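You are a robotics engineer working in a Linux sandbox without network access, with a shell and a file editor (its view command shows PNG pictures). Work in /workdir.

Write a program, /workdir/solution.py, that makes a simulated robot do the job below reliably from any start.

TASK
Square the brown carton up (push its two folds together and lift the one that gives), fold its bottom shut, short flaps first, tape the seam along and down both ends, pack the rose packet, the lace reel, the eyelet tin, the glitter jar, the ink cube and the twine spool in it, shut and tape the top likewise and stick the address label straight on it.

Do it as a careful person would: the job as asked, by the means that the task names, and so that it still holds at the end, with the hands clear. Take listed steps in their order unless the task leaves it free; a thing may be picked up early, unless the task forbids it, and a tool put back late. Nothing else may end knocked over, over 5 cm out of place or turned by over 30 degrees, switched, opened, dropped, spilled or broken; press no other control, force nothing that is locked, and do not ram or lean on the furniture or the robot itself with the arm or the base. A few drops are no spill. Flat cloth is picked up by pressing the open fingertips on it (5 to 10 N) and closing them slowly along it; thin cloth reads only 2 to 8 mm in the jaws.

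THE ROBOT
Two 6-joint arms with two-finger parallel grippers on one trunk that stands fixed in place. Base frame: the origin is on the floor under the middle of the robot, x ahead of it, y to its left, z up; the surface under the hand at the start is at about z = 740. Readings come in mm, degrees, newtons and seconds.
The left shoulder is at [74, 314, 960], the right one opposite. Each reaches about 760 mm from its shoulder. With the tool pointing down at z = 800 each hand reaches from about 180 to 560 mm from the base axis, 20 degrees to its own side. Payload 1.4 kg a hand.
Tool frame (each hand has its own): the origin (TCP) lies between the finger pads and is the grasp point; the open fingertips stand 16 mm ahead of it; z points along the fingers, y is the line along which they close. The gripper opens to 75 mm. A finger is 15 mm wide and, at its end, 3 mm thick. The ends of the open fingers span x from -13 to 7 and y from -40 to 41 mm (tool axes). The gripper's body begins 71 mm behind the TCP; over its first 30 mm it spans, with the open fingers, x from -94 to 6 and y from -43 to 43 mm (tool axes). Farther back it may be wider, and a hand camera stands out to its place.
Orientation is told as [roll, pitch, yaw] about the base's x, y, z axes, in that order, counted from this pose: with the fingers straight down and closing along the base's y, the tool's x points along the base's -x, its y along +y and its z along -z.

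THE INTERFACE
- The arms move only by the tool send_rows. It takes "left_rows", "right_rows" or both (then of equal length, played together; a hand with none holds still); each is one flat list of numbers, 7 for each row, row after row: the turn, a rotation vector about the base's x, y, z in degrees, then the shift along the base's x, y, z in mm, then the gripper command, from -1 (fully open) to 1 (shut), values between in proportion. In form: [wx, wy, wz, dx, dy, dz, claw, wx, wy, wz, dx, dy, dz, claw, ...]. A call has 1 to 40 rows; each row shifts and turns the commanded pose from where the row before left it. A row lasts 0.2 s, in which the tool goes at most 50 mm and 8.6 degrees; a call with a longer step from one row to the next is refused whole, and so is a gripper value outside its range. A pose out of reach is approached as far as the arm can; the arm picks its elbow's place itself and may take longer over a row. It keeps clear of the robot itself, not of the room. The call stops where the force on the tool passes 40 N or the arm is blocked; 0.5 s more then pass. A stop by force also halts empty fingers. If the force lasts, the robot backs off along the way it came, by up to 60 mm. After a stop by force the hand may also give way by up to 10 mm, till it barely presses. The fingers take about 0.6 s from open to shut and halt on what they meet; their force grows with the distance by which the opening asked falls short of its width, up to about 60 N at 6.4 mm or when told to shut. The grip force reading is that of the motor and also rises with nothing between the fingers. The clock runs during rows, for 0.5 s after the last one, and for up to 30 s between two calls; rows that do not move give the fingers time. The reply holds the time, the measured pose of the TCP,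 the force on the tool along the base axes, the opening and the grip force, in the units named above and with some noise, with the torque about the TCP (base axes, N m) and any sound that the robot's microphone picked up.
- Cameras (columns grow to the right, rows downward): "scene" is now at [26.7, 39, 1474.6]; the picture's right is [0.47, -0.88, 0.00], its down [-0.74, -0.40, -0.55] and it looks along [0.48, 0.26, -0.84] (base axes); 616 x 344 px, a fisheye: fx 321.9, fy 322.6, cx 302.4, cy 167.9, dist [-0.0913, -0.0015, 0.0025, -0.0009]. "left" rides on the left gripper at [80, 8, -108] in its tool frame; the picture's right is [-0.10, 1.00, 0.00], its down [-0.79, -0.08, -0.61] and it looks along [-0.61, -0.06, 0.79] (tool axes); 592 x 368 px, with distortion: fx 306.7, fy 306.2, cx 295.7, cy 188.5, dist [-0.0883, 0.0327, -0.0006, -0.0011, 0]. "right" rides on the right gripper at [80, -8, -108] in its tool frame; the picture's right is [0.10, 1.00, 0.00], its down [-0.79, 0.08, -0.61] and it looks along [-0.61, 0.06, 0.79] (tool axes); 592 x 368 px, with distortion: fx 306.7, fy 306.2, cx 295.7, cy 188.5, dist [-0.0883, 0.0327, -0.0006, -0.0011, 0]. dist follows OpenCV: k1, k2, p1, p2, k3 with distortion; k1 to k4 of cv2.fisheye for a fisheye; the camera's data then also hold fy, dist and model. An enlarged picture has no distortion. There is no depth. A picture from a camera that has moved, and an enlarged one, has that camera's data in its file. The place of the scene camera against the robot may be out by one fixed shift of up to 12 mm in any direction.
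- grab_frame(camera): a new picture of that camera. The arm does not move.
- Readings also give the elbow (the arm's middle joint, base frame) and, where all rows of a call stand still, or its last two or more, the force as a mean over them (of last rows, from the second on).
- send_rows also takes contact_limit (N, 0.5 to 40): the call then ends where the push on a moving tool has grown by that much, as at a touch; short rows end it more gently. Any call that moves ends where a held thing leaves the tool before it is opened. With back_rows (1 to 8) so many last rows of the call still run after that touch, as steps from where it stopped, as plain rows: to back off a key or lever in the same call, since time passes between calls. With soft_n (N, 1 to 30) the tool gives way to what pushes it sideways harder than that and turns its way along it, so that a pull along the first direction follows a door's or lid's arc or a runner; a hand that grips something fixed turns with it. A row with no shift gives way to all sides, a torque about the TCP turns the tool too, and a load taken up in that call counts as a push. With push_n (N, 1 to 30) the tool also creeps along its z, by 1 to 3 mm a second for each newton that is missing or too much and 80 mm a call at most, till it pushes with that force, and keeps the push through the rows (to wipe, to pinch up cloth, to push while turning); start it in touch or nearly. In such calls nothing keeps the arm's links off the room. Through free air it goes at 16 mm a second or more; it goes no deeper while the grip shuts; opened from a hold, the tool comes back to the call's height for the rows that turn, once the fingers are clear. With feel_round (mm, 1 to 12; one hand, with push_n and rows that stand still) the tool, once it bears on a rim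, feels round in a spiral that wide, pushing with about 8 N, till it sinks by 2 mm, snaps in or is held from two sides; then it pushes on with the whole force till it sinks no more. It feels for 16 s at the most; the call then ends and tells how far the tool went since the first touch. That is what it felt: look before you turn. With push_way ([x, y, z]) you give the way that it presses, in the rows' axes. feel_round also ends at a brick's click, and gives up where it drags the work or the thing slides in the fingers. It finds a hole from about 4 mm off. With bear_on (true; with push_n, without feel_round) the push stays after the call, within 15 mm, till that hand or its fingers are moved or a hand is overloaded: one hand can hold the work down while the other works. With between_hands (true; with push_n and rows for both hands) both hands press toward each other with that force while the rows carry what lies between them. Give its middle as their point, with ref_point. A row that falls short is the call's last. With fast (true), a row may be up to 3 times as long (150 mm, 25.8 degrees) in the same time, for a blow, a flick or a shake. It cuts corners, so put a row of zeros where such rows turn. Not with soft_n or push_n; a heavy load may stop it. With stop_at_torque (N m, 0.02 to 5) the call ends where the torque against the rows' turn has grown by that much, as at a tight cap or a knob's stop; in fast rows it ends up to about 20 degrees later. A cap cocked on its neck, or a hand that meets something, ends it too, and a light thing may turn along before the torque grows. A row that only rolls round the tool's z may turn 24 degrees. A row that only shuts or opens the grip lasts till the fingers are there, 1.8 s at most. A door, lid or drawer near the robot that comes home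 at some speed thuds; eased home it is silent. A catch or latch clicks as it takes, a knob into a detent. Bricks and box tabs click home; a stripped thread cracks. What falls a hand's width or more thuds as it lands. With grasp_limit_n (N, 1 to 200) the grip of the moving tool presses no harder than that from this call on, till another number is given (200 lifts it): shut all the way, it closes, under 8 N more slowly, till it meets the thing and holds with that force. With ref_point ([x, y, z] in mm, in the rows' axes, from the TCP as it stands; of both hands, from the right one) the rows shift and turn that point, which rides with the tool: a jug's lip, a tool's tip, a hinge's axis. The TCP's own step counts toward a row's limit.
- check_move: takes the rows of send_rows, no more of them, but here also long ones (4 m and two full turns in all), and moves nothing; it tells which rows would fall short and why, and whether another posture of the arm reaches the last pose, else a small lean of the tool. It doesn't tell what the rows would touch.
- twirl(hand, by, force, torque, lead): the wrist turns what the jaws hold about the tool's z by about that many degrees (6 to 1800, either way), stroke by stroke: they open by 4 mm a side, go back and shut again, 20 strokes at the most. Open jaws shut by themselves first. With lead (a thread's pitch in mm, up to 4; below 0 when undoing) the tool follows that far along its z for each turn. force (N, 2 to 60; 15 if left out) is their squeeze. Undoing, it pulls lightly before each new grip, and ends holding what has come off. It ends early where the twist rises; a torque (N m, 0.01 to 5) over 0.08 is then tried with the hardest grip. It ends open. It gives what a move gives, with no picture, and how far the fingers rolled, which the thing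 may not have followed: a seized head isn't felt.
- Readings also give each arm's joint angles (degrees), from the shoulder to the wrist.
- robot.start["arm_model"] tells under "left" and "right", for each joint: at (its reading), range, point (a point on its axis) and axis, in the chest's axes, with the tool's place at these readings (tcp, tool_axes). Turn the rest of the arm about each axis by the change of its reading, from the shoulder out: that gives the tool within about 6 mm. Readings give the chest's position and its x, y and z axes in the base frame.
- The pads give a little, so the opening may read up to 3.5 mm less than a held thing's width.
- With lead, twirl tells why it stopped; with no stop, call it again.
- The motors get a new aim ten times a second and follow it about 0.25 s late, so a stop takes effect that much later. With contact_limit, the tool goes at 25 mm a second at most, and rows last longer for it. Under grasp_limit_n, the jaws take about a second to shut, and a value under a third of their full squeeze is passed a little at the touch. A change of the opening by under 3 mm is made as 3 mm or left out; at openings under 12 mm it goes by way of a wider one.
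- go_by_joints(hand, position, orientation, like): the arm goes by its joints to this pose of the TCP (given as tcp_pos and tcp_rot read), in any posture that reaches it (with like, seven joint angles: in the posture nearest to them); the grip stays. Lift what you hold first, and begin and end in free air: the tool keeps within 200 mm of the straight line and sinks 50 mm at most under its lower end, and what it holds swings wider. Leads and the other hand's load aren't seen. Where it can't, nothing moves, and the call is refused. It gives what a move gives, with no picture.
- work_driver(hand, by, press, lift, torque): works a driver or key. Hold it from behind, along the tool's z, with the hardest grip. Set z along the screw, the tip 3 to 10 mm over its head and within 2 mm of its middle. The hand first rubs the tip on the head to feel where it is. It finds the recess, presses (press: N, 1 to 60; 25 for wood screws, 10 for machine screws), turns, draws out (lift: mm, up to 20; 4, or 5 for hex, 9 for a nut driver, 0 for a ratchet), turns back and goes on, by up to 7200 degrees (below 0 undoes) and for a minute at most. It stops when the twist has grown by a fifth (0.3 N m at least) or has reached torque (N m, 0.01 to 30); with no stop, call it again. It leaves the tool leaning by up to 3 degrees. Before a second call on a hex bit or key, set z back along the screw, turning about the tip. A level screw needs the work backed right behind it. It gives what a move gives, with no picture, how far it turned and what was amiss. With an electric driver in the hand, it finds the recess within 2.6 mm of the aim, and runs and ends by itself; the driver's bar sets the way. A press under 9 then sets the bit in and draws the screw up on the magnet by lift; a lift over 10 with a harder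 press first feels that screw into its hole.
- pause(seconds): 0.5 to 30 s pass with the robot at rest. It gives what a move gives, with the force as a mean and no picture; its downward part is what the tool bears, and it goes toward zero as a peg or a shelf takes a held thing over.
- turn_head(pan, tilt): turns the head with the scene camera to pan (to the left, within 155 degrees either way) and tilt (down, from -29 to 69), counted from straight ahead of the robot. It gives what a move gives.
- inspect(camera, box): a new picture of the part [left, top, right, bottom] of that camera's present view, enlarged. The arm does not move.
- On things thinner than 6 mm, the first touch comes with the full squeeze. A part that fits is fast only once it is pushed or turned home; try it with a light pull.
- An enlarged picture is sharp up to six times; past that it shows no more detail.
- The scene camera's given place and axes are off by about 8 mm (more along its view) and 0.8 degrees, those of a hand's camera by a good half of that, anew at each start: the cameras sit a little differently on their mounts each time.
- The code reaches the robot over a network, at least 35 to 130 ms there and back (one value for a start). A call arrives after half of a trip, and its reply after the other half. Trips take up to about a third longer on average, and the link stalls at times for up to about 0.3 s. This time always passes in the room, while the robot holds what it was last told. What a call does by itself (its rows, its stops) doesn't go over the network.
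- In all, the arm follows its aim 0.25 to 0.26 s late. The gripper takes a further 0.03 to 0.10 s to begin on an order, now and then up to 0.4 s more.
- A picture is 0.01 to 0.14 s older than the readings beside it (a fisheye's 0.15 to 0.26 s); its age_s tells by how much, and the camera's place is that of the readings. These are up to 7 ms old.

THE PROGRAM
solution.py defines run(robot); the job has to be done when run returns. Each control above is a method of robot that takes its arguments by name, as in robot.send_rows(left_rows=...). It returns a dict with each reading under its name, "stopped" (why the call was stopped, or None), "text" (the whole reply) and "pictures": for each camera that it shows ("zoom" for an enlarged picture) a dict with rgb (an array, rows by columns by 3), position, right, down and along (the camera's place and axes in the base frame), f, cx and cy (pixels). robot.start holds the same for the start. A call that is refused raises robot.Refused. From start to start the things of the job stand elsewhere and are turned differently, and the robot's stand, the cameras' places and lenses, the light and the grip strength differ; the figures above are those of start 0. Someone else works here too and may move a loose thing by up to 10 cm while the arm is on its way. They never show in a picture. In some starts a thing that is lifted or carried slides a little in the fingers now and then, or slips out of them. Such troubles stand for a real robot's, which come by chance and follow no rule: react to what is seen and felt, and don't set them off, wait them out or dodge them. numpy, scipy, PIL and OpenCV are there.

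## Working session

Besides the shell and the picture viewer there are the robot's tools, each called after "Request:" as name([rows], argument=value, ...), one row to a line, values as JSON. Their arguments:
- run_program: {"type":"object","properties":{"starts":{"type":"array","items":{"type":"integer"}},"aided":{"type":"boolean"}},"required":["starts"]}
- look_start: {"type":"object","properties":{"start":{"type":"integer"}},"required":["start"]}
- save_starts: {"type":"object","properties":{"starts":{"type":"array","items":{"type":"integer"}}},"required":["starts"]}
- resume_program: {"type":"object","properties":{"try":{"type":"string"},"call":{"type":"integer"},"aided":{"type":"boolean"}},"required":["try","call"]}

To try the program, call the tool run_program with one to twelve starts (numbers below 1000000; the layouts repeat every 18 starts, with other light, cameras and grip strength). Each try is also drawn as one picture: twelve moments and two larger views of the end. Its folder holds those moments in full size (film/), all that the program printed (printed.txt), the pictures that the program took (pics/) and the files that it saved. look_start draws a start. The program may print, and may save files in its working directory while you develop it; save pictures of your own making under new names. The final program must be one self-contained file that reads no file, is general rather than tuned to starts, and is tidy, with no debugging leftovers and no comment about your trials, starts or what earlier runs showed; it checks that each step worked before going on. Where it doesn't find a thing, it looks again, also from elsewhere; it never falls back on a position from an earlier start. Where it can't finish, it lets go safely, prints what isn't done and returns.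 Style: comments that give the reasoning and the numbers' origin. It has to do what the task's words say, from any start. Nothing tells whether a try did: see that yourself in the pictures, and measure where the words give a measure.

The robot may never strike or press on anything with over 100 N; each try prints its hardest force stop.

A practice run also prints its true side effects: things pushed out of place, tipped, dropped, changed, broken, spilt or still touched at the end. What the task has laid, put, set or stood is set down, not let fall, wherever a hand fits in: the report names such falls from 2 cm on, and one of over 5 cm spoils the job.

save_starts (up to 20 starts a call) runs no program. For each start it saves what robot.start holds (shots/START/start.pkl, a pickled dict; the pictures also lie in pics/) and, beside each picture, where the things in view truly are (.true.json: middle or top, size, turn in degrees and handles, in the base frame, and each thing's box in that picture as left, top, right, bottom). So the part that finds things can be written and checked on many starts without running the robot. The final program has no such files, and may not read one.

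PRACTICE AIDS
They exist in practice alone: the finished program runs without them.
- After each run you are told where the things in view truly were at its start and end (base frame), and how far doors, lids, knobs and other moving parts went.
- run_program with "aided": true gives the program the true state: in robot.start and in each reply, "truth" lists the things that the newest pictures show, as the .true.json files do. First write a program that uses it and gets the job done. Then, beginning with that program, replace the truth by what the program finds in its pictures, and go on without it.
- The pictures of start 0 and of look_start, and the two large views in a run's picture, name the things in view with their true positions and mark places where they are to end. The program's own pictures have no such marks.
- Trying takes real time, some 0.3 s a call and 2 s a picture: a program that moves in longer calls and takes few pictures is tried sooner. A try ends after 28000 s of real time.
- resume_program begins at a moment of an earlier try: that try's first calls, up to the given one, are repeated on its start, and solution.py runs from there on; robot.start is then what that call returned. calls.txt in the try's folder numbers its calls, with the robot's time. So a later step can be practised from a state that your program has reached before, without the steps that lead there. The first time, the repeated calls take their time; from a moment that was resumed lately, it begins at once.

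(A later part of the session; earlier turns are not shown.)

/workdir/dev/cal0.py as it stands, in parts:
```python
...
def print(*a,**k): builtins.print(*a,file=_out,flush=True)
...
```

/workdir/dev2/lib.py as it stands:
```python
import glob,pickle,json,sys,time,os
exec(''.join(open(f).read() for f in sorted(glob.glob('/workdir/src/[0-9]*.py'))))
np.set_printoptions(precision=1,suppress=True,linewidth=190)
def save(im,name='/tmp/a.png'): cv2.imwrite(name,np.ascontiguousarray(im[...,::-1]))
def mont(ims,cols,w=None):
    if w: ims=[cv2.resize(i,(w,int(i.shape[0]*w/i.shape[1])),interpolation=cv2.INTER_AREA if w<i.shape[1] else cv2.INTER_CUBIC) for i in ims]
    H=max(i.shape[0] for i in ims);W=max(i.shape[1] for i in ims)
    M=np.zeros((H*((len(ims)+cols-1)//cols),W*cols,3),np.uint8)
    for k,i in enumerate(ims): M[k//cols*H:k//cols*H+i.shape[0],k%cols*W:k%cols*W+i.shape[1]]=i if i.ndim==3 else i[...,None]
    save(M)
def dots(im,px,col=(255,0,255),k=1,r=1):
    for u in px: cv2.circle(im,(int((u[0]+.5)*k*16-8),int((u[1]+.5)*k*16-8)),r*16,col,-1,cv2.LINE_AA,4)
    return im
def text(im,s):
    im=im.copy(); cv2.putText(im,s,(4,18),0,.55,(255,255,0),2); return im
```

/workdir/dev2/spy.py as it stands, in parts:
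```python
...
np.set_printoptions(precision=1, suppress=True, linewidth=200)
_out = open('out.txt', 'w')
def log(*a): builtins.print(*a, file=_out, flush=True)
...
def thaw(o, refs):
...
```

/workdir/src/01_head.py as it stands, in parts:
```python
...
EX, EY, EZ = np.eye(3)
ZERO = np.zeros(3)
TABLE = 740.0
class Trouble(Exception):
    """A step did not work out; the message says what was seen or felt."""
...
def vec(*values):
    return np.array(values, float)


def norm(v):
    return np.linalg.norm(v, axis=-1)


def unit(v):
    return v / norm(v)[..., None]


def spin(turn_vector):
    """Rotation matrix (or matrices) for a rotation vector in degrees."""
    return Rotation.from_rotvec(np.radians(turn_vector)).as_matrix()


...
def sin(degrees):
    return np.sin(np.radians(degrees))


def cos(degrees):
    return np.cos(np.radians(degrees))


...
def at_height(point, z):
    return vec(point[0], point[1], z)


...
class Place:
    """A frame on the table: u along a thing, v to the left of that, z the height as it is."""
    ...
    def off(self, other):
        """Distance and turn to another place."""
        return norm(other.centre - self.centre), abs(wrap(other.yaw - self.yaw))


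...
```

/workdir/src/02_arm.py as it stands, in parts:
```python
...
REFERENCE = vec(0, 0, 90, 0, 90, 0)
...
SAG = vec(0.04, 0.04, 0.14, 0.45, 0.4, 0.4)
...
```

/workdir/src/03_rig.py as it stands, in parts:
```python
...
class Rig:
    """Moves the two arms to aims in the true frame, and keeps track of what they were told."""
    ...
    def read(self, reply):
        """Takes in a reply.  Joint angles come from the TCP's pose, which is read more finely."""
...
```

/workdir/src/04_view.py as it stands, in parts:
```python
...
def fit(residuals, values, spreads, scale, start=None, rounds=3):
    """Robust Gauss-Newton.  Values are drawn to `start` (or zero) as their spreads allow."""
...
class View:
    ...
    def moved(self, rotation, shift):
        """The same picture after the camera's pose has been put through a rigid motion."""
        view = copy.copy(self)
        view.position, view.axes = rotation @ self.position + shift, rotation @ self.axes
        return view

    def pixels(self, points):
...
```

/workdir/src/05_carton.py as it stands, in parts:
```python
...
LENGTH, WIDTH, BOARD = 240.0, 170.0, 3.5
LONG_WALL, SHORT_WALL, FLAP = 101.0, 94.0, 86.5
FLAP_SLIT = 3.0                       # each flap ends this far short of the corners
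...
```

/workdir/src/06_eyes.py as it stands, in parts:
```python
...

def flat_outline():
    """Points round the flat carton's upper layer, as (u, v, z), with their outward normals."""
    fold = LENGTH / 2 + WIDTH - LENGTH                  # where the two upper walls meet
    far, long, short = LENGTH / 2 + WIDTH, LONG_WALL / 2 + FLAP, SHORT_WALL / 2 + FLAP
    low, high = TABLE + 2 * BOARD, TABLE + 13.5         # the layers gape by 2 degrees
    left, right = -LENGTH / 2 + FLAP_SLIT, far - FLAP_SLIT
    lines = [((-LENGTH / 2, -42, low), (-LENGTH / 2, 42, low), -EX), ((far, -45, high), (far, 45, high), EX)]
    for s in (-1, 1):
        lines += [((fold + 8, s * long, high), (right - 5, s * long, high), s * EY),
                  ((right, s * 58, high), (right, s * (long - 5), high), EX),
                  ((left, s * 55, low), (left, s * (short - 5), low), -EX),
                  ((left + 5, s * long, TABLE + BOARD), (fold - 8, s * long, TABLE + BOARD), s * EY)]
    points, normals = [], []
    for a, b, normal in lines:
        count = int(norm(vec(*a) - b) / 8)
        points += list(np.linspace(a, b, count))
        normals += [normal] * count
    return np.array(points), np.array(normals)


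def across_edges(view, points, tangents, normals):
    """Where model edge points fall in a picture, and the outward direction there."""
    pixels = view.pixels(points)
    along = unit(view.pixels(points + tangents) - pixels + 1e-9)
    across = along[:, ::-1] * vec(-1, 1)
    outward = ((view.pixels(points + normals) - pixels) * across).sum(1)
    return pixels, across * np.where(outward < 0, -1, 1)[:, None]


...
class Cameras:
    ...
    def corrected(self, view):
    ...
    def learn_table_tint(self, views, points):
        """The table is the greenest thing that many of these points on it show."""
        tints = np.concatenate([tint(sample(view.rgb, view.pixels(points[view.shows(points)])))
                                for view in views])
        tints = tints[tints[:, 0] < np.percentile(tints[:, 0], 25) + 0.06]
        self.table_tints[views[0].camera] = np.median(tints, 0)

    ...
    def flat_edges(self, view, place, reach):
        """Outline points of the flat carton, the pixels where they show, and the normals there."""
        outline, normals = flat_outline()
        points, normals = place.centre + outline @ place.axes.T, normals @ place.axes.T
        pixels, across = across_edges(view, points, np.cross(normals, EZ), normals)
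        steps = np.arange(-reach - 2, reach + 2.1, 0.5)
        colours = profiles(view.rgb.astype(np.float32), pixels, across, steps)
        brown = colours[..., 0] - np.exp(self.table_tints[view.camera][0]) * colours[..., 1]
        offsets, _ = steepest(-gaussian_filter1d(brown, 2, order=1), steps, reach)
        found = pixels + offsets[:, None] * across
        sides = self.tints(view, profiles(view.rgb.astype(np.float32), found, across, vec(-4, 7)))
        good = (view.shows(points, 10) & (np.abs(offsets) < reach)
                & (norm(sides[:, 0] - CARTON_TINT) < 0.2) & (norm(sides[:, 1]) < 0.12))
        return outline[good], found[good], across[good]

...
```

```bash
cd /workdir; cat runs/051_start*/out.txt | cut -c1-200
cat >> src/06_eyes.py <<'E'

    def calibrate(self, views, place):
        """Fits the flat carton's place and all errors of arms and cameras to its outline.

        The carton's known size and the table's height fix the scale and the level, and the
        two shoulders fix the rest.  Spreads are the errors that the robot's description gives.
        """
        def apply(values):
            self.errors["scene"] = values[3:9]
            for arm, own in zip(self.rig.arms, values[9:].reshape(2, 3, 6)):
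                arm.offsets, self.errors[arm.name], arm.sag = own[0], own[1], SAG + own[2]
            return Place(place.centre + at_height(values, 0), place.yaw + values[2])

        def misses(values, edges):
            at = apply(values)
            return np.concatenate([
                ((self.corrected(view).pixels(at.centre + outline @ at.axes.T) - found) * across).sum(1)
                for view, (outline, found, across) in zip(views, edges)])

        per_arm = [1.5] * 6 + [3] * 3 + [0.4] * 3 + [0.001, 0.05, 0.08, 0.15, 0.15, 0.001]
        # Neighbouring edge points share their errors, so the spreads are narrowed threefold.
        spreads = vec(30, 30, 6, 9, 9, 9, 0.8, 0.8, 0.8, *per_arm, *per_arm) / 3
        values = np.zeros(len(spreads))
        for reach in (40, 28, 18, 10, 5, 3, 3):
            at = apply(values)
            edges = [self.flat_edges(self.corrected(view), at, reach) for view in views]
            values = fit(lambda v: misses(v, edges), values, spreads, reach / 4, rounds=2)
        left_over = np.abs(misses(values, edges))
        fitting = sum(len(outline) > 15 for outline, _, _ in edges)
        if fitting < 0.7 * len(views) or np.median(left_over) > 0.6:
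            raise Trouble("the cameras' pictures of the flat carton do not agree")
        return apply(values)
E
cat > dev2/off.py <<'E'
exec(open('/workdir/dev2/lib.py').read())
_src=open('/workdir/dev2/spy.py').read().replace("_out = open('out.txt', 'w')","_out=sys.stdout"); exec(_src)
def load(path,n=0):
    class R: start=pickle.load(open(f'/workdir/shots/{n%18}/start.pkl','rb'))
    rig=Rig(R); eyes=(Eyes if 'Eyes' in globals() else Cameras)(rig)
    D=thaw(pickle.load(open(path,'rb')),{'left':rig.left,'right':rig.right,'@rig':rig,'@eyes':eyes,'@spy':R})
    return rig,eyes,D
def ring(place):
    o,n=flat_outline(); return place.centre+((o+n*25)*[1,1,0]+TABLE*EZ)@place.axes.T
E
cat > /tmp/c.py <<'E'
exec(open('/workdir/dev2/off.py').read())
np.set_printoptions(precision=2)
for n in (0,1,4,14,17):
    rig,eyes,D=load(f'/workdir/runs/051_start{n}/D.pkl',n); eyes.table_tints=D['tints']; t=time.time()
    for a in rig.arms: eyes.learn_table_tint([v for v in D['views'] if v.arm is a],ring(D['place']))
    p=eyes.calibrate(D['views'],D['place']); T=D['truth']['brown carton']
    print(n,'%.0fs'%(time.time()-t),p.centre[:2]-T['centre'][:2],'%.2f'%(p.yaw-T['yaw']),'scene',eyes.errors['scene'],{k:v for k,v in eyes.table_tints.items()})
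    for a in rig.arms: print('    ',a.offsets,eyes.errors[a.name],a.sag)
    o=[];ims=[]
    for v in D['views']:
        v=eyes.corrected(v); ol,f,ac=eyes.flat_edges(v,p,3); r=((v.pixels(p.centre+ol@p.axes.T)-f)*ac).sum(1); o.append('%d:%.2f/%.2f'%(len(r),np.median(abs(r)) if len(r) else 0,r.mean() if len(r) else 0))
        ims.append(dots(dots(v.rgb.copy(),v.pixels(p.centre+flat_outline()[0]@p.axes.T),(0,0,255)),f,(255,255,0)))
    print('   ',*o)
    if n==1: mont([i[:400] for i in ims],5,320)
E
python3 /tmp/c.py
```

```text
['head pan, tilt', 'truth', 'pictures'] []
[392.  29.   0.] -90.0 [405.0, 35.0, 742.0] -90.0 {'scene': array([-0.1,  0.2], dtype=float32)}
calls 53 98.4 100.20385503768921
['head pan, tilt', 'truth', 'pictures'] []
[446.3   7.1   0. ] -78.0 [454.0, 7.0, 742.0] -78.0 {'scene': array([-0.1,  0.2], dtype=float32)}
calls 53 91.1 93.42401313781738
['head pan, tilt', 'truth', 'pictures'] []
[ 508. -175.    0.] -90.0 [505.0, -165.0, 742.0] -90.0 {'scene': array([-0.1,  0.2], dtype=float32)}
calls 53 90.1 90.4439115524292
['head pan, tilt', 'truth', 'pictures'] []
[300.2 -67.8   0. ] -82.0 [286.0, -82.0, 742.0] -80.0 {'scene': array([-0.1,  0.2], dtype=float32)}
calls 53 89.8 96.9685606956482
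['head pan, tilt', 'truth', 'pictures'] []
[420.9 -99.5   0. ] -96.0 [413.0, -99.0, 742.0] -98.0 {'scene': array([-0.1,  0.3], dtype=float32)}
calls 53 94.0 99.44177651405334
['head pan, tilt', 'truth', 'pictures'] []
0 2s [-4.22 -2.33] -0.70 scene [  4.02   3.59 -11.45   0.16  -0.74  -0.39] {'scene': array([-0.13,  0.22], dtype=float32), 'left': array([-0.13,  0.2 ], dtype=float32), 'right': array([-0.05,  0.27], dtype=float32)}
     [ 0.59 -0.98  0.05 -1.21 -0.38 -0.76] [-1.41  0.49 -1.38 -0.37  0.19  0.03] [0.04 0.07 0.16 0.47 0.3  0.4 ]
     [-0.22 -0.33  0.1   0.5   0.94  0.08] [-2.24 -0.03  0.9  -0.11 -0.21  0.01] [0.04 0.05 0.09 0.45 0.32 0.4 ]
    73:0.14/-0.52 71:0.11/-0.24 117:0.30/-0.55 99:0.62/0.30 56:0.75/0.53 80:0.34/0.03 79:0.14/-0.42 63:0.16/-0.16 33:0.72/-0.79 126:0.42/0.05 125:0.21/-0.44 20:0.03/0.00 48:0.11/0.10 55:0.34/0.03 105:0.23/0.05 41:1.28/-0.32 127:1.03/-0.13 135:0.40/0.00 29:1.29/-0.19 39:0.32/0.59
1 2s [0.52 4.11] -0.03 scene [-2.25 -3.29  2.89  0.22 -0.59  0.58] {'scene': array([-0.12,  0.23], dtype=float32), 'left': array([-0.11,  0.26], dtype=float32), 'right': array([-0.05,  0.29], dtype=float32)}
     [ 0.63 -0.66 -0.33 -0.4   2.58 -1.36] [-1.45  4.47  3.82 -0.13 -0.1  -0.08] [0.04 0.06 0.1  0.44 0.31 0.4 ]
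     [ 0.35 -0.87 -0.03 -1.51 -0.1   0.24] [ 2.15 -2.65 -1.67  0.24  0.08  0.11] [0.04 0.08 0.11 0.45 0.39 0.4 ]
    80:0.11/-0.36 86:0.12/-0.07 105:0.64/-0.87 106:0.41/-0.12 47:0.77/1.16 76:0.29/-0.00 107:0.42/-0.09 38:0.35/0.15 64:0.80/0.87 113:0.19/-0.14 109:0.64/-0.37 98:0.68/-0.05 56:1.04/-0.87 79:0.19/-0.23 50:0.31/-0.07 50:0.19/0.27 56:0.32/0.32 98:0.12/-0.00 80:0.24/-0.04 40:0.38/-0.41
4 2s [13.15  8.23] 1.34 scene [ 4.14  1.7  -2.07  0.33 -0.14  0.04] {'scene': array([-0.06,  0.28], dtype=float32), 'left': array([-0.1 ,  0.23], dtype=float32), 'right': array([-0.08,  0.23], dtype=float32)}
     [-1.19 -0.28 -0.98 -0.56  0.54  2.74] [ 2.3  -0.75 -3.66 -0.08 -0.25 -0.16] [0.04 0.05 0.14 0.5  0.34 0.4 ]
     [ 1.   -0.44 -0.89 -3.85 -0.4   1.73] [ 2.16  0.36 -1.44 -0.5   0.02  0.1 ] [0.04 0.04 0.12 0.43 0.42 0.4 ]
    22:1.08/-0.62 15:1.47/-0.07 96:0.33/0.12 45:0.45/0.57 44:0.41/0.21 34:0.24/0.15 57:0.10/-0.29 77:0.31/-0.56 68:0.75/-0.83 123:0.64/0.60 65:0.27/-0.51 45:1.02/-0.66 61:0.39/0.09 53:0.16/-0.01 73:0.25/0.33 31:0.44/-0.44 32:1.97/-1.42 52:0.89/0.77 62:0.35/-0.44 55:0.56/0.30
14 2s [-5.2   1.81] 0.32 scene [-9.99  6.68 -2.54  0.23 -0.3   0.08] {'scene': array([-0.08,  0.24], dtype=float32), 'left': array([-0.09,  0.2 ], dtype=float32), 'right': array([-0.12,  0.19], dtype=float32)}
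     [-0.72  0.42 -1.05  2.26 -0.78  1.03] [-1.54 -0.36  1.35  0.41  0.12 -0.07] [0.04 0.05 0.11 0.35 0.41 0.4 ]
     [ 1.21 -0.71 -0.15  0.5   2.18  2.52] [ 0.1  -1.93  0.47 -0.16 -0.06  0.25] [0.04 0.05 0.11 0.34 0.43 0.4 ]
    73:0.18/-0.43 83:0.09/-0.05 43:0.30/-0.34 83:0.36/-0.02 95:0.19/-0.14 81:0.25/-0.28 97:0.50/-0.02 49:0.25/0.25 70:0.21/-0.09 53:0.64/-0.13 38:0.38/-0.21 51:0.14/-0.43 69:1.00/-0.89 52:0.28/0.06 51:0.18/-0.07 77:0.34/-0.20 115:0.33/-0.25 95:0.25/-0.29 58:0.14/0.12 74:0.24/-0.13
17 2s [-4.03  3.93] 0.80 scene [-8.86  2.42 10.27 -0.8   0.33  0.78] {'scene': array([-0.12,  0.23], dtype=float32), 'left': array([-0.11,  0.23], dtype=float32), 'right': array([-0.1 ,  0.23], dtype=float32)}
     [-0.98 -0.18 -0.4   1.67  0.37  0.62] [ 2.4   1.86  2.74 -0.07 -0.06 -0.11] [0.04 0.04 0.11 0.35 0.36 0.4 ]
     [ 0.93 -0.52 -0.54 -0.12  0.73  1.07] [ 3.03 -3.27  0.14  0.04  0.26  0.2 ] [0.04 0.04 0.16 0.49 0.38 0.4 ]
    60:0.18/0.26 65:0.25/0.34 34:0.49/-0.35 42:0.96/-1.02 37:0.32/0.43 77:0.26/0.34 69:0.36/-0.04 22:0.41/0.33 43:0.33/-0.93 59:0.20/-0.44 85:0.27/-0.08 54:0.58/0.69 73:0.35/0.38 63:0.28/-0.66 37:0.15/0.08 46:0.21/-0.20 34:0.49/-0.55 53:0.38/-0.64 99:0.25/0.23 84:0.60/0.63
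```

```bash
cd /workdir; cat > /tmp/c.py <<'E'
exec(open('/workdir/dev2/off.py').read())
np.set_printoptions(precision=2)
OUT={}
for n in (0,1,4,14,17):
    rig,eyes,D=load(f'/workdir/runs/051_start{n}/D.pkl',n); eyes.table_tints=D['tints']
    for a in rig.arms: eyes.learn_table_tint([v for v in D['views'] if v.arm is a],ring(D['place']))
    T=D['truth']['brown carton']; p=Place(vec(*T['centre']),T['yaw']); ims=[];o=[];E=[]
    for v in D['views']:
        v0=eyes.corrected(v); x=np.zeros(6)
        mv=lambda x:v0.moved(spin(x[3:]),v0.position-spin(x[3:])@v0.position+x[:3])
        for reach in (40,28,18,10,5,3,3):
            ol,f,ac=eyes.flat_edges(mv(x),p,reach); P=p.centre+ol@p.axes.T
            g=lambda x:((mv(x).pixels(P)-f)*ac).sum(1)
            x=fit(g,x,vec(8,8,8,2,2,2),reach/4)
        r=g(x); o.append('%d:%.2f/%.2f'%(len(r),np.median(abs(r)),np.percentile(abs(r),90))); E.append((ol,f,ac,r,v0.position+x[:3]))
        ims.append(dots(dots(v.rgb.copy(),mv(x).pixels(p.centre+flat_outline()[0]@p.axes.T),(0,0,255)),f,(255,255,0),r=2))
    print(n,*o); OUT[n]=E
    if n==4: mont([i[:400] for i in ims],4,380)
pickle.dump(OUT,open('/tmp/E.pkl','wb'))
ol,nn=flat_outline()
allr=[(o,r) for E in OUT.values() for e in E for o,r in zip(e[0],e[3])]
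O=np.array([a for a,b in allr]);Rr=np.array([b for a,b in allr])
for name,m in dict(A=(O[:,0]==-120),C=(O[:,0]==290),rf=(O[:,0]==287),lf=(O[:,0]==-117),bn=(O[:,1]==-137)&(O[:,0]>50),bf=(O[:,1]==137)&(O[:,0]>50),fn=(O[:,1]==-137)&(O[:,0]<50),ff=(O[:,1]==137)&(O[:,0]<50)).items(): print(name,m.sum(),np.percentile(Rr[m],[10,25,50,75,90]))
E
python3 /tmp/c.py
```

```text
0 73:0.06/1.48 70:0.07/1.31 118:0.18/1.51 100:0.10/2.22 56:0.16/0.70 80:0.08/0.18 79:0.11/0.29 61:0.06/0.39 39:0.12/0.29 127:0.16/0.54 125:0.13/0.51 50:0.08/1.99 48:0.11/1.08 57:0.09/0.28 105:0.08/0.55 41:0.27/0.92 127:0.13/0.65 136:0.10/0.51 28:0.25/0.88 40:0.04/0.13
1 80:0.07/1.51 86:0.06/0.77 104:0.25/1.28 112:0.11/1.55 47:0.28/1.39 76:0.06/0.25 106:0.05/0.16 37:0.16/0.27 64:0.08/0.18 108:0.11/0.52 112:0.16/0.55 105:0.13/1.49 56:0.15/0.40 79:0.11/0.80 49:0.15/0.49 49:0.08/0.20 57:0.40/1.70 99:0.09/0.34 82:0.10/0.38 39:0.29/1.04
4 69:0.13/1.91 57:0.09/1.27 96:0.09/0.38 45:0.15/1.00 41:0.13/0.32 33:0.19/0.35 57:0.22/0.97 83:0.04/0.12 72:0.06/0.22 123:0.18/0.45 70:0.06/0.14 65:0.15/1.14 61:0.15/0.40 54:0.05/0.31 72:0.09/0.21 30:0.22/0.77 41:0.15/0.97 51:0.07/0.23 62:0.11/0.23 56:0.25/1.38
14 74:0.08/1.99 83:0.08/0.61 43:0.18/1.33 83:0.13/0.83 91:0.10/0.25 78:0.06/1.36 97:0.10/0.44 49:0.05/0.16 86:0.09/0.21 50:0.20/1.45 40:0.06/0.14 59:0.10/0.25 68:0.11/0.21 52:0.11/0.46 51:0.06/0.23 75:0.08/0.67 115:0.08/1.16 94:0.15/1.42 58:0.05/0.13 72:0.07/1.20
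17 58:0.17/0.90 65:0.07/0.62 34:0.24/1.11 46:0.44/1.75 37:0.02/0.06 78:0.11/1.11 70:0.09/0.32 21:0.10/0.21 45:0.05/0.15 63:0.08/1.51 85:0.12/0.33 54:0.11/0.38 75:0.26/1.10 73:0.13/1.02 37:0.05/0.15 60:0.11/0.46 35:0.37/1.64 56:0.13/0.73 99:0.10/0.63 96:0.19/0.66
A 643 [-1.16 -0.5  -0.12  0.03  0.2 ]
C 497 [-0.84 -0.36 -0.08  0.06  0.13]
rf 766 [-0.17 -0.07  0.03  0.11  0.2 ]
lf 949 [-0.16 -0.06  0.04  0.15  0.33]
bn 1034 [-0.15 -0.07 -0.    0.07  0.15]
bf 1334 [-0.11 -0.04  0.02  0.1   0.21]
fn 807 [-0.23 -0.06  0.02  0.11  0.2 ]
ff 920 [-2.07 -1.25 -0.2   0.12  0.45]
```

View /tmp/a.png

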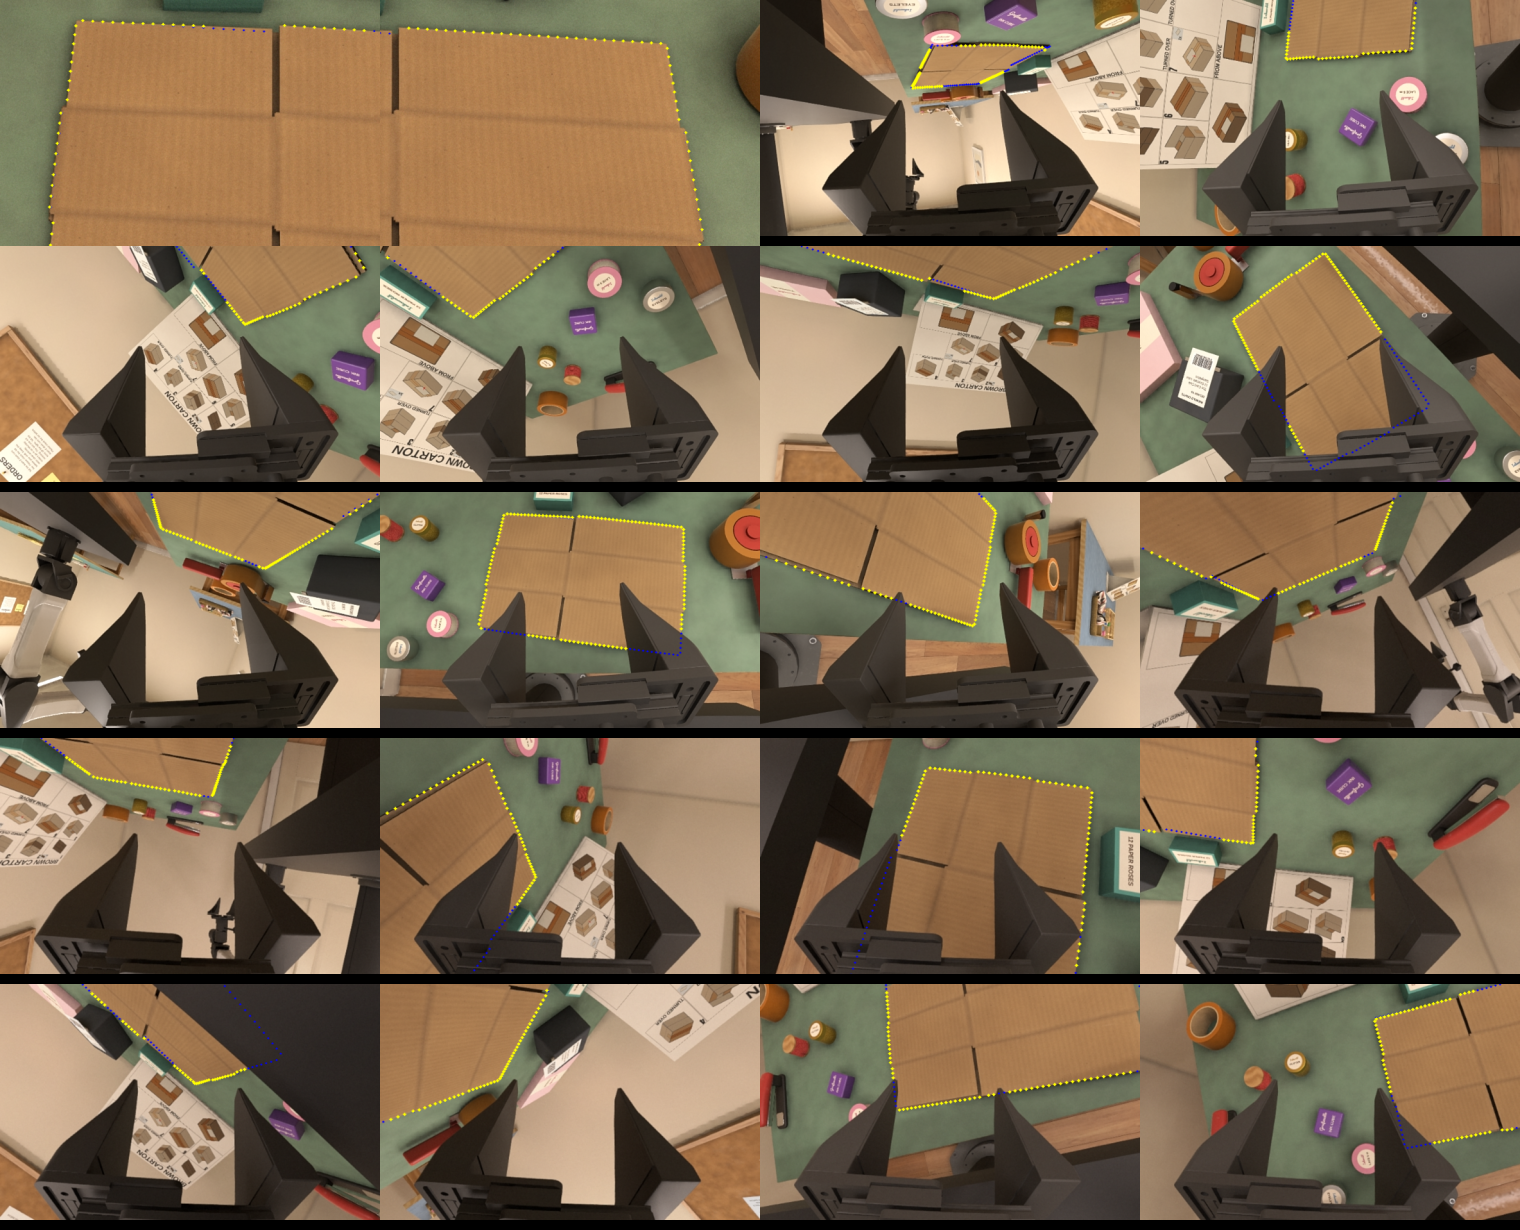

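```bash
cd /workdir; python3 - <<'E'
s=open('src/06_eyes.py').read()
a=s.index('def flat_outline');b=s.index('def across_edges')
s=s[:a]+'''def flat_outline(eye=vec(0, 0, 5000)):
    """Points (u, v, z) round the flat carton as seen from `eye`, and their outward normals."""
    fold = WIDTH - LENGTH / 2                           # where the two upper walls meet
    far, long, short = LENGTH / 2 + WIDTH, LONG_WALL / 2 + FLAP, SHORT_WALL / 2 + FLAP
    low, high = TABLE + 2 * BOARD, TABLE + 13.5         # the layers gape by 2 degrees
    left, right = -LENGTH / 2 + FLAP_SLIT, far - FLAP_SLIT
    lines = [((-LENGTH / 2, -42, low), (-LENGTH / 2, 42, low), -EX), ((far, -45, high), (far, 45, high), EX)]
    for s in (-1, 1):
        lines += [((fold + 8, s * long, high), (right - 5, s * long, high), s * EY),
                  ((right, s * 58, high), (right, s * (long - 5), high), EX),
                  ((left, s * 55, low), (left, s * (short - 5), low), -EX),
                  ((left, s * short, low), (fold - 8, s * short, high), s * EY)]
    points, normals = [], []
    for a, b, normal in lines:
        for point in np.linspace(a, b, int(norm(vec(*a) - b) / 8))[1:]:
            # On the left half the long flap below sticks out, unless the short one hides it.
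            below = vec(point[0], normal[1] * long, TABLE + BOARD)
            spread = [(p - eye) @ normal / (eye[2] - p[2]) for p in (point, below)]
            points.append(below if normal[1] and point[0] < fold and spread[1] > spread[0] else point)
            normals.append(normal)
    return np.array(points), np.array(normals)


'''+s[b:]
s=s.replace('''        outline, normals = flat_outline()
        points, normals = place.centre''','''        outline, normals = flat_outline((view.position - place.centre) @ place.axes)
        points, normals = place.centre''')
open('src/06_eyes.py','w').write(s)
E
python3 /tmp/c.py | tail -8
cat > /tmp/d.py <<'E'
exec(open('/workdir/dev2/off.py').read())
np.set_printoptions(precision=2)
OUT=pickle.load(open('/tmp/E.pkl','rb'))
names=['off','mount','sag','lash','base','sin','cos']
base=dict(off=[1.5]*6,mount=[3]*3+[.4]*3,sag=[.001,.05,.08,.15,.15,.001])
def solve(n,extra,free):
    rig,eyes,D=load(f'/workdir/runs/051_start{n}/D.pkl',n); T=D['truth']['brown carton']; E=OUT[n]
    sp=dict({k:[1e-4]*6 for k in names},**base); sp.update(extra)
    S=np.r_[[free,free,free/3+.2,9,9,9,.8,.8,.8],np.tile(np.concatenate([sp[k] for k in names]),2)]/3
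    def cam(v,x):
        if v.arm is None: eyes.errors['scene']=x[3:9]; return eyes.corrected(v)
        o=dict(zip(names,x[9:].reshape(2,-1,6)[int(v.arm.side<0)])); a=v.arm
        a.offsets=o['off']+o['lash']*np.tanh(v.load/.15)+o['sin']*sin(v.reading)+o['cos']*cos(v.reading); a.sag=SAG+o['sag']; eyes.errors[a.name]=o['mount']
        w=eyes.corrected(v); R=spin(o['base'][3:]); return w.moved(R,a.points[0]-R@a.points[0]+o['base'][:3])
    def f(x):
        p=Place(vec(*T['centre'])+at_height(x,0),T['yaw']+x[2])
        return np.concatenate([((cam(v,x).pixels(p.centre+e[0][::2]@p.axes.T)-e[1][::2])*e[2][::2]).sum(1) for v,e in zip(D['views'],E)])
    x=np.zeros(len(S))
    for sc in (10,3,1,.5): x=fit(f,x,S,sc,rounds=2)
    r=abs(f(x)); return x,np.percentile(r,[50,75,90])
for name,extra,free in (('plain',{},1),('plain free',{},100),('lash',dict(lash=[1e-4,1e-4,.3,.5,.5,.5]),100),('base',dict(base=[3]*3+[.5]*3),100),('sincos',dict(sin=[1]*6,cos=[1]*6),100)):
    print(name)
    for n in OUT:
        x,r=solve(n,extra,free); o=x[9:].reshape(2,-1,6)
        print('  ',n,r,x[:3],*[o[i,names.index(k)] for k in (list(extra) or ['sag'])[:1] for i in (0,1)])
E
python3 /tmp/d.py
```

```text
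A 586 [-1.16 -0.43 -0.1   0.03  0.22]
C 452 [-0.8  -0.35 -0.06  0.06  0.14]
rf 677 [-0.15 -0.07  0.02  0.1   0.19]
lf 828 [-0.18 -0.06  0.03  0.14  0.31]
bn 997 [-0.15 -0.07 -0.01  0.05  0.13]
bf 1298 [-0.13 -0.07 -0.02  0.04  0.1 ]
fn 680 [-0.12 -0.04  0.03  0.11  0.22]
ff 159 [-0.27 -0.16  0.01  0.23  0.96]
plain
   0 [0.48 1.26 2.17] [-0.68  0.1  -0.31] [ 0.    0.03  0.01  0.06 -0.06  0.  ] [ 0.   -0.   -0.01  0.03 -0.06 -0.  ]
   1 [0.4  1.09 2.2 ] [ 0.09  0.4  -0.05] [ 0.    0.02 -0.01  0.02 -0.09 -0.  ] [ 0.    0.02 -0.01 -0.03  0.03 -0.  ]
   4 [ 1.62  5.84 15.21] [ 0.21 -0.16 -0.02] [ 0.   -0.01 -0.01  0.01  0.01 -0.  ] [ 0.   -0.    0.    0.03  0.   -0.  ]
   14 [0.44 1.26 2.57] [-0.39 -0.02  0.23] [ 0.   -0.   -0.    0.01 -0.02 -0.  ] [ 0.    0.   -0.05 -0.07 -0.01 -0.  ]
   17 [0.35 2.26 4.48] [-0.18 -0.07  0.09] [ 0.   -0.   -0.01 -0.   -0.01  0.  ] [ 0.   -0.    0.    0.   -0.01 -0.  ]
plain free
   0 [0.27 0.81 1.95] [-5.48 -1.57 -0.39] [ 0.    0.03  0.02 -0.02 -0.01  0.  ] [ 0.    0.02 -0.03 -0.04 -0.01  0.  ]
   1 [0.34 0.99 1.85] [-0.52  4.36  0.13] [ 0.    0.02 -0.01  0.01 -0.06 -0.  ] [ 0.    0.02 -0.01 -0.02  0.   -0.  ]
   4 [ 1.54  5.37 14.51] [8.36 0.83 0.17] [ 0.    0.   -0.02  0.01 -0.02  0.  ] [ 0.   -0.02 -0.01  0.02  0.02 -0.  ]
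   14 [0.32 0.81 1.7 ] [-4.9   1.34  0.29] [ 0.    0.01 -0.01 -0.    0.01 -0.  ] [ 0.   -0.   -0.02 -0.1   0.02 -0.  ]
   17 [0.33 1.29 2.41] [-4.21  2.73  0.6 ] [ 0.    0.02 -0.01 -0.05 -0.03  0.  ] [ 0.    0.02  0.02  0.04 -0.02 -0.  ]
lash
   0 [0.26 0.77 1.8 ] [-5.06 -1.84 -0.46] [ 0.   -0.   -0.   -0.02 -0.07  0.05] [ 0.   -0.   -0.01 -0.12 -0.1   0.05]
   1 [0.27 0.96 1.97] [ 0.65  3.17 -0.09] [ 0.   -0.   -0.02  0.09 -0.18 -0.13] [ 0.   -0.   -0.03 -0.02 -0.02 -0.09]
   4 [ 1.04  3.91 11.23] [ 9.3  -0.18  0.22] [ 0.    0.   -0.05  0.15 -0.11 -0.03] [ 0.   -0.   -0.04  0.34  0.18 -0.01]
   14 [0.24 0.88 2.29] [-3.87  0.4   0.41] [ 0.    0.   -0.01 -0.14 -0.03 -0.21] [ 0.   -0.   -0.   -0.14  0.13  0.04]
   17 [0.28 0.91 2.92] [-3.94  2.31  0.26] [ 0.    0.   -0.02 -0.17 -0.38  0.01] [ 0.   -0.   -0.02  0.1  -0.   -0.01]
base
   0 [0.23 0.63 1.72] [-4.51 -1.66 -0.41] [-0.88  0.26  0.37  0.07 -0.37 -0.05] [-0.14 -0.38  0.76 -0.   -0.27 -0.01]
   1 [0.22 0.62 1.39] [ 0.85  3.46 -0.1 ] [ 0.59 -0.04  0.58  0.06 -0.49 -0.08] [-0.37  0.44 -0.53 -0.15 -0.26  0.02]
   4 [ 1.2   4.68 13.14] [8.99 1.08 0.26] [ 0.23  0.28  0.01 -0.08 -0.25  0.03] [-0.17 -0.38 -0.94 -0.22  0.11 -0.06]
   14 [0.22 0.62 1.59] [-3.91  1.29  0.23] [ 1.02 -0.23  0.79  0.13 -0.31  0.06] [-0.06 -0.45 -0.85  0.11 -0.24  0.11]
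   17 [0.26 0.83 2.27] [-3.81  2.36  0.43] [ 1.36 -0.42  0.93 -0.26 -0.13  0.07] [-1.07  0.58  0.12 -0.03 -0.17  0.05]
sincos
   0 [0.21 0.65 1.72] [-6.64 -3.29 -0.5 ] [-0.11 -0.09 -0.03 -0.2   0.25 -0.06] [-0.27  0.31  0.1   0.19  0.16 -0.17]
   1 [0.21 0.67 1.29] [ 0.73  2.49 -0.1 ] [ 0.05 -0.06 -0.29  0.08  0.72  0.05] [ 0.08  0.57  0.02 -0.22 -0.23  0.12]
   4 [0.63 3.09 7.  ] [10.12  0.63  0.17] [ 0.36  0.27  0.24 -0.14  0.17  0.03] [ 0.25  0.   -0.46 -0.56 -0.17 -0.18]
   14 [0.22 0.73 1.43] [-4.09  2.06  0.44] [-0.11 -0.09  0.36  0.51 -0.28 -0.11] [-0.05  0.16  0.06  0.24  0.29  0.09]
   17 [0.25 1.29 3.16] [-3.79  2.42  0.5 ] [-0.28 -0.09  0.09  0.45  0.11  0.05] [ 0.11  0.18 -0.13 -0.1   0.07  0.09]
```

```bash
cd /workdir; sed -i 's/,2)\]\/3$/,2)]/; s/^for name,extra,free in .*/for name,extra,free in eval(sys.argv[1]):/' /tmp/d.py; sed -i "s/list(extra) or \['sag'\]/list(extra) or ['off']/" /tmp/d.py
python3 /tmp/d.py "(('plain',{},1),('free',{},100),('sag',dict(sag=[.001,.3,.3,1,1,1]),100),('lash',dict(lash=[1e-4,1e-4,.3,1,1,1]),100),('base',dict(base=[3]*3+[.5]*3),100),('sincos',dict(sin=[2]*6,cos=[2]*6),100))"
```

```text
plain
   0 [0.23 0.68 1.35] [-2.13 -0.69 -0.6 ] [ 0.34 -1.56 -0.01 -1.33 -0.33 -0.88] [-0.25  0.31 -0.67  0.91  0.98  0.15]
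   1 [0.25 0.72 1.12] [ 0.17  1.17 -0.23] [ 0.89 -0.74 -0.14 -0.39  2.58 -1.49] [ 0.02 -1.42  0.83 -1.76 -0.16  0.25]
   4 [0.57 1.87 4.07] [ 0.77 -0.07  0.25] [ 0.28 -0.84 -0.39 -0.84  0.59  2.99] [ 0.49 -0.39  0.21 -3.36 -0.84  2.31]
   14 [0.24 0.61 1.53] [-2.98  1.39  0.38] [-0.83  0.79 -1.54  2.28 -0.72  0.91] [ 1.06 -0.91 -0.09  0.5   2.2   2.31]
   17 [0.22 0.59 2.12] [-2.01  1.85  0.73] [-1.01  1.01 -1.26  2.1   0.45  0.48] [ 0.59 -0.05 -1.17 -0.03  0.82  0.98]
free
   0 [0.23 0.68 1.43] [-4.51 -1.69 -0.57] [ 0.54 -1.47  0.   -1.33 -0.35 -0.68] [-0.14 -0.18 -0.05  0.73  0.98  0.21]
   1 [0.24 0.63 1.28] [-0.03  3.39 -0.08] [ 0.75 -0.52 -0.18 -0.3   2.59 -1.43] [ 0.21 -1.06  0.48 -1.69 -0.18  0.24]
   4 [0.32 0.84 1.65] [10.96  8.82  1.53] [-1.12 -0.93 -0.36 -0.86  0.62  2.96] [ 1.13 -1.45  0.02 -4.43 -0.41  1.68]
   14 [0.24 0.57 1.09] [-6.14  3.3   0.56] [-0.74  0.08 -0.6   2.14 -0.77  1.03] [ 1.36 -1.1   0.13  0.23  2.18  2.53]
   17 [0.23 0.63 1.9 ] [-4.57  3.98  0.92] [-1.   -0.03 -0.33  1.8   0.36  0.69] [ 0.98 -0.36 -0.75 -0.09  0.73  1.07]
sag
   0 [0.25 0.68 1.33] [-4.46 -2.41 -0.73] [ 0.    0.05  0.16 -0.1  -0.3   0.21] [ 0.    0.01 -0.21 -0.01 -0.36 -0.2 ]
   1 [0.21 0.59 1.3 ] [ 0.73  1.6  -0.25] [ 0.   -0.   -0.19  0.09 -0.55 -0.29] [ 0.    0.06 -0.09 -0.   -0.1  -0.66]
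   4 [0.27 0.8  1.56] [11.03  7.04  1.33] [ 0.    0.05 -0.23  0.29 -0.44 -0.34] [ 0.    0.05 -0.12  0.33  0.21  0.89]
   14 [0.21 0.56 1.07] [-6.    2.69  0.51] [ 0.    0.    0.04 -0.45 -0.42 -1.52] [ 0.    0.03  0.01 -0.3   0.   -0.4 ]
   17 [0.26 0.7  1.44] [-3.92  3.8   0.93] [ 0.   -0.02 -0.09 -0.48 -0.24 -0.47] [ 0.   -0.01 -0.12 -0.08 -0.07 -0.03]
lash
   0 [0.24 0.67 1.33] [-3.9  -2.46 -0.74] [ 0.   -0.   -0.01 -0.05 -0.1   0.25] [ 0.   -0.    0.   -0.2  -0.15  0.  ]
   1 [0.21 0.53 1.2 ] [ 0.16  2.98 -0.15] [ 0.   -0.    0.02  0.24  0.01  0.09] [ 0.   -0.    0.02 -0.09 -0.07 -0.42]
   4 [0.27 0.82 1.57] [11.26  6.07  1.22] [ 0.   -0.   -0.03 -0.1  -0.33 -0.95] [ 0.   -0.    0.02  0.1   0.04  0.7 ]
   14 [0.21 0.5  0.97] [-6.15  3.05  0.49] [ 0.    0.   -0.03 -0.06 -0.13 -0.79] [ 0.   -0.    0.   -0.02  0.1  -0.56]
   17 [0.23 0.54 1.85] [-5.46  4.22  0.83] [ 0.   -0.   -0.   -0.14  0.06 -0.41] [ 0.   -0.   -0.02  0.1  -0.01  0.06]
base
   0 [0.2  0.47 0.98] [-2.84 -3.96 -0.61] [-1.01 -1.8  -0.8   0.02 -0.82 -0.06] [ 0.49  1.64 -1.73 -0.05 -0.81 -0.04]
   1 [0.15 0.37 0.84] [ 2.07  2.08 -0.22] [ 0.34  0.31  0.51  0.32 -0.67 -0.09] [-0.26  0.36 -1.37 -0.1  -0.59  0.  ]
   4 [0.2  0.49 1.27] [11.56  6.03  1.18] [ 1.38  1.31 -1.85 -0.25 -0.86  0.06] [-3.15 -1.04  2.15 -0.64 -0.45  0.07]
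   14 [0.15 0.33 0.77] [-3.7   1.28  0.34] [ 1.21  0.06 -1.24  0.12 -0.95  0.06] [-0.21 -0.71 -3.25  0.18 -0.55  0.11]
   17 [0.2 0.5 1. ] [-2.7   3.62  0.8 ] [ 2.3   0.07 -2.83 -0.16 -0.35  0.08] [-1.15 -0.04  2.22 -0.19 -0.76  0.09]
sincos
   0 [0.18 0.45 1.16] [-2.8  -7.47 -1.34] [-0.63 -1.08 -0.05 -0.9  -0.22  0.07] [-0.56  0.13  1.16  0.17 -0.54 -0.14]
   1 [0.16 0.42 0.83] [ 1.43  0.02 -0.47] [ 0.42 -0.11 -0.39  0.55 -1.46  0.23] [ 0.22  0.96  0.61 -0.19 -0.29  0.03]
   4 [0.17 0.58 1.26] [13.27  9.04  1.24] [ 0.63  0.28  0.92 -0.15 -0.29  0.23] [-0.12  1.95 -1.28 -0.24 -0.92 -0.18]
   14 [0.17 0.52 1.14] [-4.72  3.29  0.52] [ 0.35  0.41 -0.22  0.51 -0.25 -0.17] [-0.   -0.14  0.22 -0.28 -0.5   0.05]
   17 [0.15 0.4  1.01] [-3.79  4.49  1.51] [-0.41 -1.01  0.43  0.38 -0.67  0.04] [ 0.39  0.44 -1.35  0.95 -0.8   0.03]
```

```bash
cd /workdir; cat > /tmp/d.py <<'E'
exec(open('/workdir/dev2/off.py').read())
np.set_printoptions(precision=2)
OUT=pickle.load(open('/tmp/E.pkl','rb'))
base=dict(off=[1.8]*6,mount=[3]*3+[.4]*3,sag=[.001,.05,.08,.15,.15,.001])
def solve(n,extra,free):
    rig,eyes,D=load(f'/workdir/runs/051_start{n}/D.pkl',n); T=D['truth']['brown carton']; E=OUT[n]
    sp=dict(base); sp.update(extra); trunk=sp.pop('trunk',[1e-4]*6); names=list(sp)
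    S=np.r_[[free,free,free/3+.2,9,9,9,.8,.8,.8],trunk,np.tile(np.concatenate([sp[k] for k in names]),2)]
    def cam(v,x):
        if v.arm is None: eyes.errors['scene']=x[3:9]; return eyes.corrected(v)
        o=dict(zip(names,x[15:].reshape(2,-1,6)[int(v.arm.side<0)])); a=v.arm; g=lambda k:o.get(k,np.zeros(6))
        a.offsets=o['off']+g('lash')*np.tanh(v.load/.15)+g('sin')*sin(v.reading)+g('cos')*cos(v.reading)+g('gain')*(v.reading-REFERENCE)/57; a.sag=SAG+o['sag']; eyes.errors[a.name]=o['mount']
        if not hasattr(a,'p0'): a.p0=a.points.copy(); a.v0=a.pivots.copy()
        a.points=a.p0+np.cumsum(np.r_[[ZERO],np.c_[g('lx'),g('ly'),g('lz')]],0)
        e1=np.cross(a.v0,vec(EX,EX,EX,EX,EX,EY)); e2=np.cross(a.v0,e1); a.pivots=unit(a.v0+(g('t1')[:,None]*e1+g('t2')[:,None]*e2)/57)
        w=eyes.corrected(v); R=spin(g('base')[3:]); w=w.moved(R,a.points[0]-R@a.points[0]+g('base')[:3])
        R=spin(x[12:15]); c=vec(0,0,900); w=w.moved(R,c-R@c+x[9:12])
        l=g('lens'); w.focal=w.focal*(1+l[0]/100); w.middle=w.middle+l[1:3]; w.bends=w.bends+np.r_[l[3]/100,0,0,0,0]
        return w
    def f(x):
        p=Place(vec(*T['centre'])+at_height(x,0),T['yaw']+x[2])
        return np.concatenate([((cam(v,x).pixels(p.centre+e[0][::2]@p.axes.T)-e[1][::2])*e[2][::2]).sum(1) for v,e in zip(D['views'],E)])
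    x=np.zeros(len(S))
    for sc in (20,5,2,1,.5): x=fit(f,x,S,sc,rounds=2)
    r=abs(f(x)); return x,np.percentile(r,[50,75,90]),names
z=1e-4
for name,extra,free in eval(sys.argv[1]):
    print(name)
    for n in OUT:
        x,r,names=solve(n,extra,free); o=x[15:].reshape(2,-1,6)
        k=list(extra)[0]
        print('  ',n,r,x[:3],*([x[9:15],x[3:9]] if k=='trunk' else [o[i,names.index(k)] for i in (0,1)]))
E
python3 /tmp/d.py "(('trunk',dict(trunk=[10,10,5,1,1,1]),.3),('lens',dict(lens=[1,3,3,1,z,z],trunk=[10,10,5,1,1,1]),.3),('gain',dict(gain=[1]*6,trunk=[10,10,5,1,1,1]),.3),('len',dict(lx=[2]*6,ly=[2]*6,lz=[2]*6,trunk=[10,10,5,1,1,1]),.3),('tilt',dict(t1=[.5]*6,t2=[.5]*6,trunk=[10,10,5,1,1,1]),.3),('lash',dict(lash=[z,z,z,.5,.5,.5],trunk=[10,10,5,1,1,1]),.3))"
```

```text
trunk
   0 [0.2  0.46 1.09] [-0.01 -0.   -0.08] [ 3.02 -1.09 -2.46  0.11 -0.88  0.6 ] [  7.76   1.95 -12.21   0.17  -0.82   0.22]
   1 [0.16 0.39 0.96] [ 0.    0.01 -0.15] [-1.93 -2.41 -1.98  0.03 -0.77 -0.03] [-2.92 -8.52  3.28  0.35 -0.59  0.5 ]
   4 [0.19 0.54 1.44] [ 0.  -0.   0.1] [-10.     2.6   -3.6   -0.57  -0.84  -1.56] [  6.42  -1.8  -15.76  -0.21   0.45   0.26]
   14 [0.16 0.33 0.78] [ 0.   -0.01  0.12] [ 4.48  0.23 -4.89  0.24 -0.85 -0.48] [-4.66  6.24 -2.75  0.26 -0.34 -0.12]
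   17 [0.21 0.53 1.14] [ 0.01  0.01 -0.01] [ 3.4   0.67 -1.07 -0.23 -0.84 -1.01] [-14.44  -9.22  12.31  -0.06  -0.25   0.32]
lens
   0 [0.19 0.45 1.07] [-0.01 -0.   -0.09] [0.12 0.5  0.75 0.23 0.   0.  ] [ 0.54  1.41 -1.28  0.26  0.    0.  ]
   1 [0.17 0.33 0.8 ] [ 0.01  0.01 -0.15] [ 0.99 -0.15  1.5  -0.16  0.    0.  ] [0.14 0.65 0.9  0.12 0.   0.  ]
   4 [0.19 0.49 1.47] [ 0.  -0.   0.1] [-0.42  0.24 -0.41 -0.18  0.    0.  ] [-0.36 -0.37  1.02  0.13  0.    0.  ]
   14 [0.13 0.28 0.67] [ 0.   -0.01  0.11] [ 0.18 -1.15 -2.21 -0.25  0.    0.  ] [-0.26 -1.79 -2.24  0.25  0.    0.  ]
   17 [0.17 0.41 0.96] [ 0.01  0.01 -0.01] [ 1.32 -0.25  1.83 -0.06  0.    0.  ] [-0.15  0.02  1.41  0.79  0.    0.  ]
gain
   0 [0.22 0.42 0.83] [-0.01 -0.   -0.1 ] [-0.29 -0.4  -0.2   0.02 -0.04 -0.01] [ 0.11  0.24 -0.2  -0.03 -0.15 -0.12]
   1 [0.16 0.4  0.85] [ 0.01  0.01 -0.14] [ 0.    0.41  0.05  0.16 -0.01 -0.01] [ 0.05  0.63  0.12 -0.16 -0.41  0.04]
   4 [0.18 0.49 1.14] [ 0.   -0.    0.08] [ 0.2   0.15 -0.11 -0.5  -0.33  0.  ] [ 0.13  0.36  0.1   0.17 -0.5  -0.08]
   14 [0.14 0.31 0.7 ] [ 0.   -0.01  0.12] [ 0.04 -0.48 -0.33  0.05 -0.2  -0.02] [ 0.03 -0.02 -0.21 -0.44 -0.49 -0.06]
   17 [0.19 0.38 0.74] [ 0.01  0.01 -0.01] [-0.03 -0.79 -0.16  0.75 -0.17  0.02] [ 0.05  0.03  0.23  0.44 -0.38 -0.01]
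len
   0 [0.15 0.3  0.78] [-0.01 -0.   -0.12] [ 0.42  0.07 -1.82 -0.02 -0.23 -0.23] [ 0.62 -0.24 -0.79  1.21  0.02  0.02]
   1 [0.15 0.36 0.82] [ 0.    0.01 -0.14] [-1.12  0.19 -0.87  0.29  0.68  0.68] [-1.06 -0.03  0.09 -0.06 -0.79 -0.79]
   4 [0.17 0.34 0.73] [0.   0.   0.09] [-0.53  0.1   1.04 -0.65 -2.02 -2.02] [-1.31  0.19 -2.88  2.5  -1.08 -1.08]
   14 [0.15 0.33 0.61] [ 0.   -0.01  0.12] [ 0.01  0.35 -0.54  0.96  0.06  0.06] [-0.94 -0.07  0.63  1.73  0.1   0.1 ]
   17 [0.15 0.32 0.73] [ 0.01  0.01 -0.01] [-1.22  0.06 -0.07  0.97  0.51  0.51] [-1.56  0.08 -1.74  1.39 -0.85 -0.85]
tilt
   0 [0.15 0.3  0.57] [-0.01 -0.   -0.1 ] [ 0.1   0.17  0.31  0.24  0.13 -0.09] [ 0.43 -0.44 -0.2  -0.04  0.3  -0.14]
   1 [0.16 0.33 0.69] [ 0.01  0.01 -0.16] [-0.08 -0.39 -0.21 -0.07  0.12 -0.29] [0.3  0.13 0.18 0.29 0.34 0.28]
   4 [0.14 0.35 0.8 ] [ 0.  -0.   0.1] [-0.19 -0.68 -0.69 -0.35 -0.27  0.24] [ 0.5   0.26 -0.06 -0.15 -0.09  0.15]
   14 [0.12 0.24 0.65] [ 0.   -0.01  0.1 ] [ 0.11 -0.08 -0.1  -0.04  0.   -0.01] [ 0.1   0.14  0.17  0.04 -0.19  0.14]
   17 [0.16 0.34 0.76] [0.01 0.01 0.01] [-0.07 -0.57 -0.29 -0.08  0.12 -0.12] [-0.08 -0.07  0.18  0.34  0.47  0.24]
lash
   0 [0.17 0.46 1.16] [-0.01 -0.   -0.1 ] [0.   0.   0.   0.13 0.03 0.39] [ 0.    0.    0.   -0.21  0.17 -0.02]
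   1 [0.15 0.32 0.67] [ 0.    0.01 -0.15] [0.   0.   0.   0.18 0.18 0.42] [ 0.   -0.    0.    0.02  0.27 -0.01]
   4 [0.23 0.47 1.03] [ 0.   -0.    0.11] [ 0.    0.   -0.    0.1   0.32  0.36] [ 0.   -0.    0.    0.04  0.38  0.35]
   14 [0.13 0.26 0.66] [ 0.   -0.01  0.12] [ 0.    0.   -0.   -0.01  0.21  0.04] [ 0.    0.   -0.    0.17  0.41  0.21]
   17 [0.17 0.4  0.78] [0.01 0.01 0.02] [ 0.   -0.    0.    0.15  0.39  0.49] [ 0.    0.   -0.    0.15  0.29  0.24]
```

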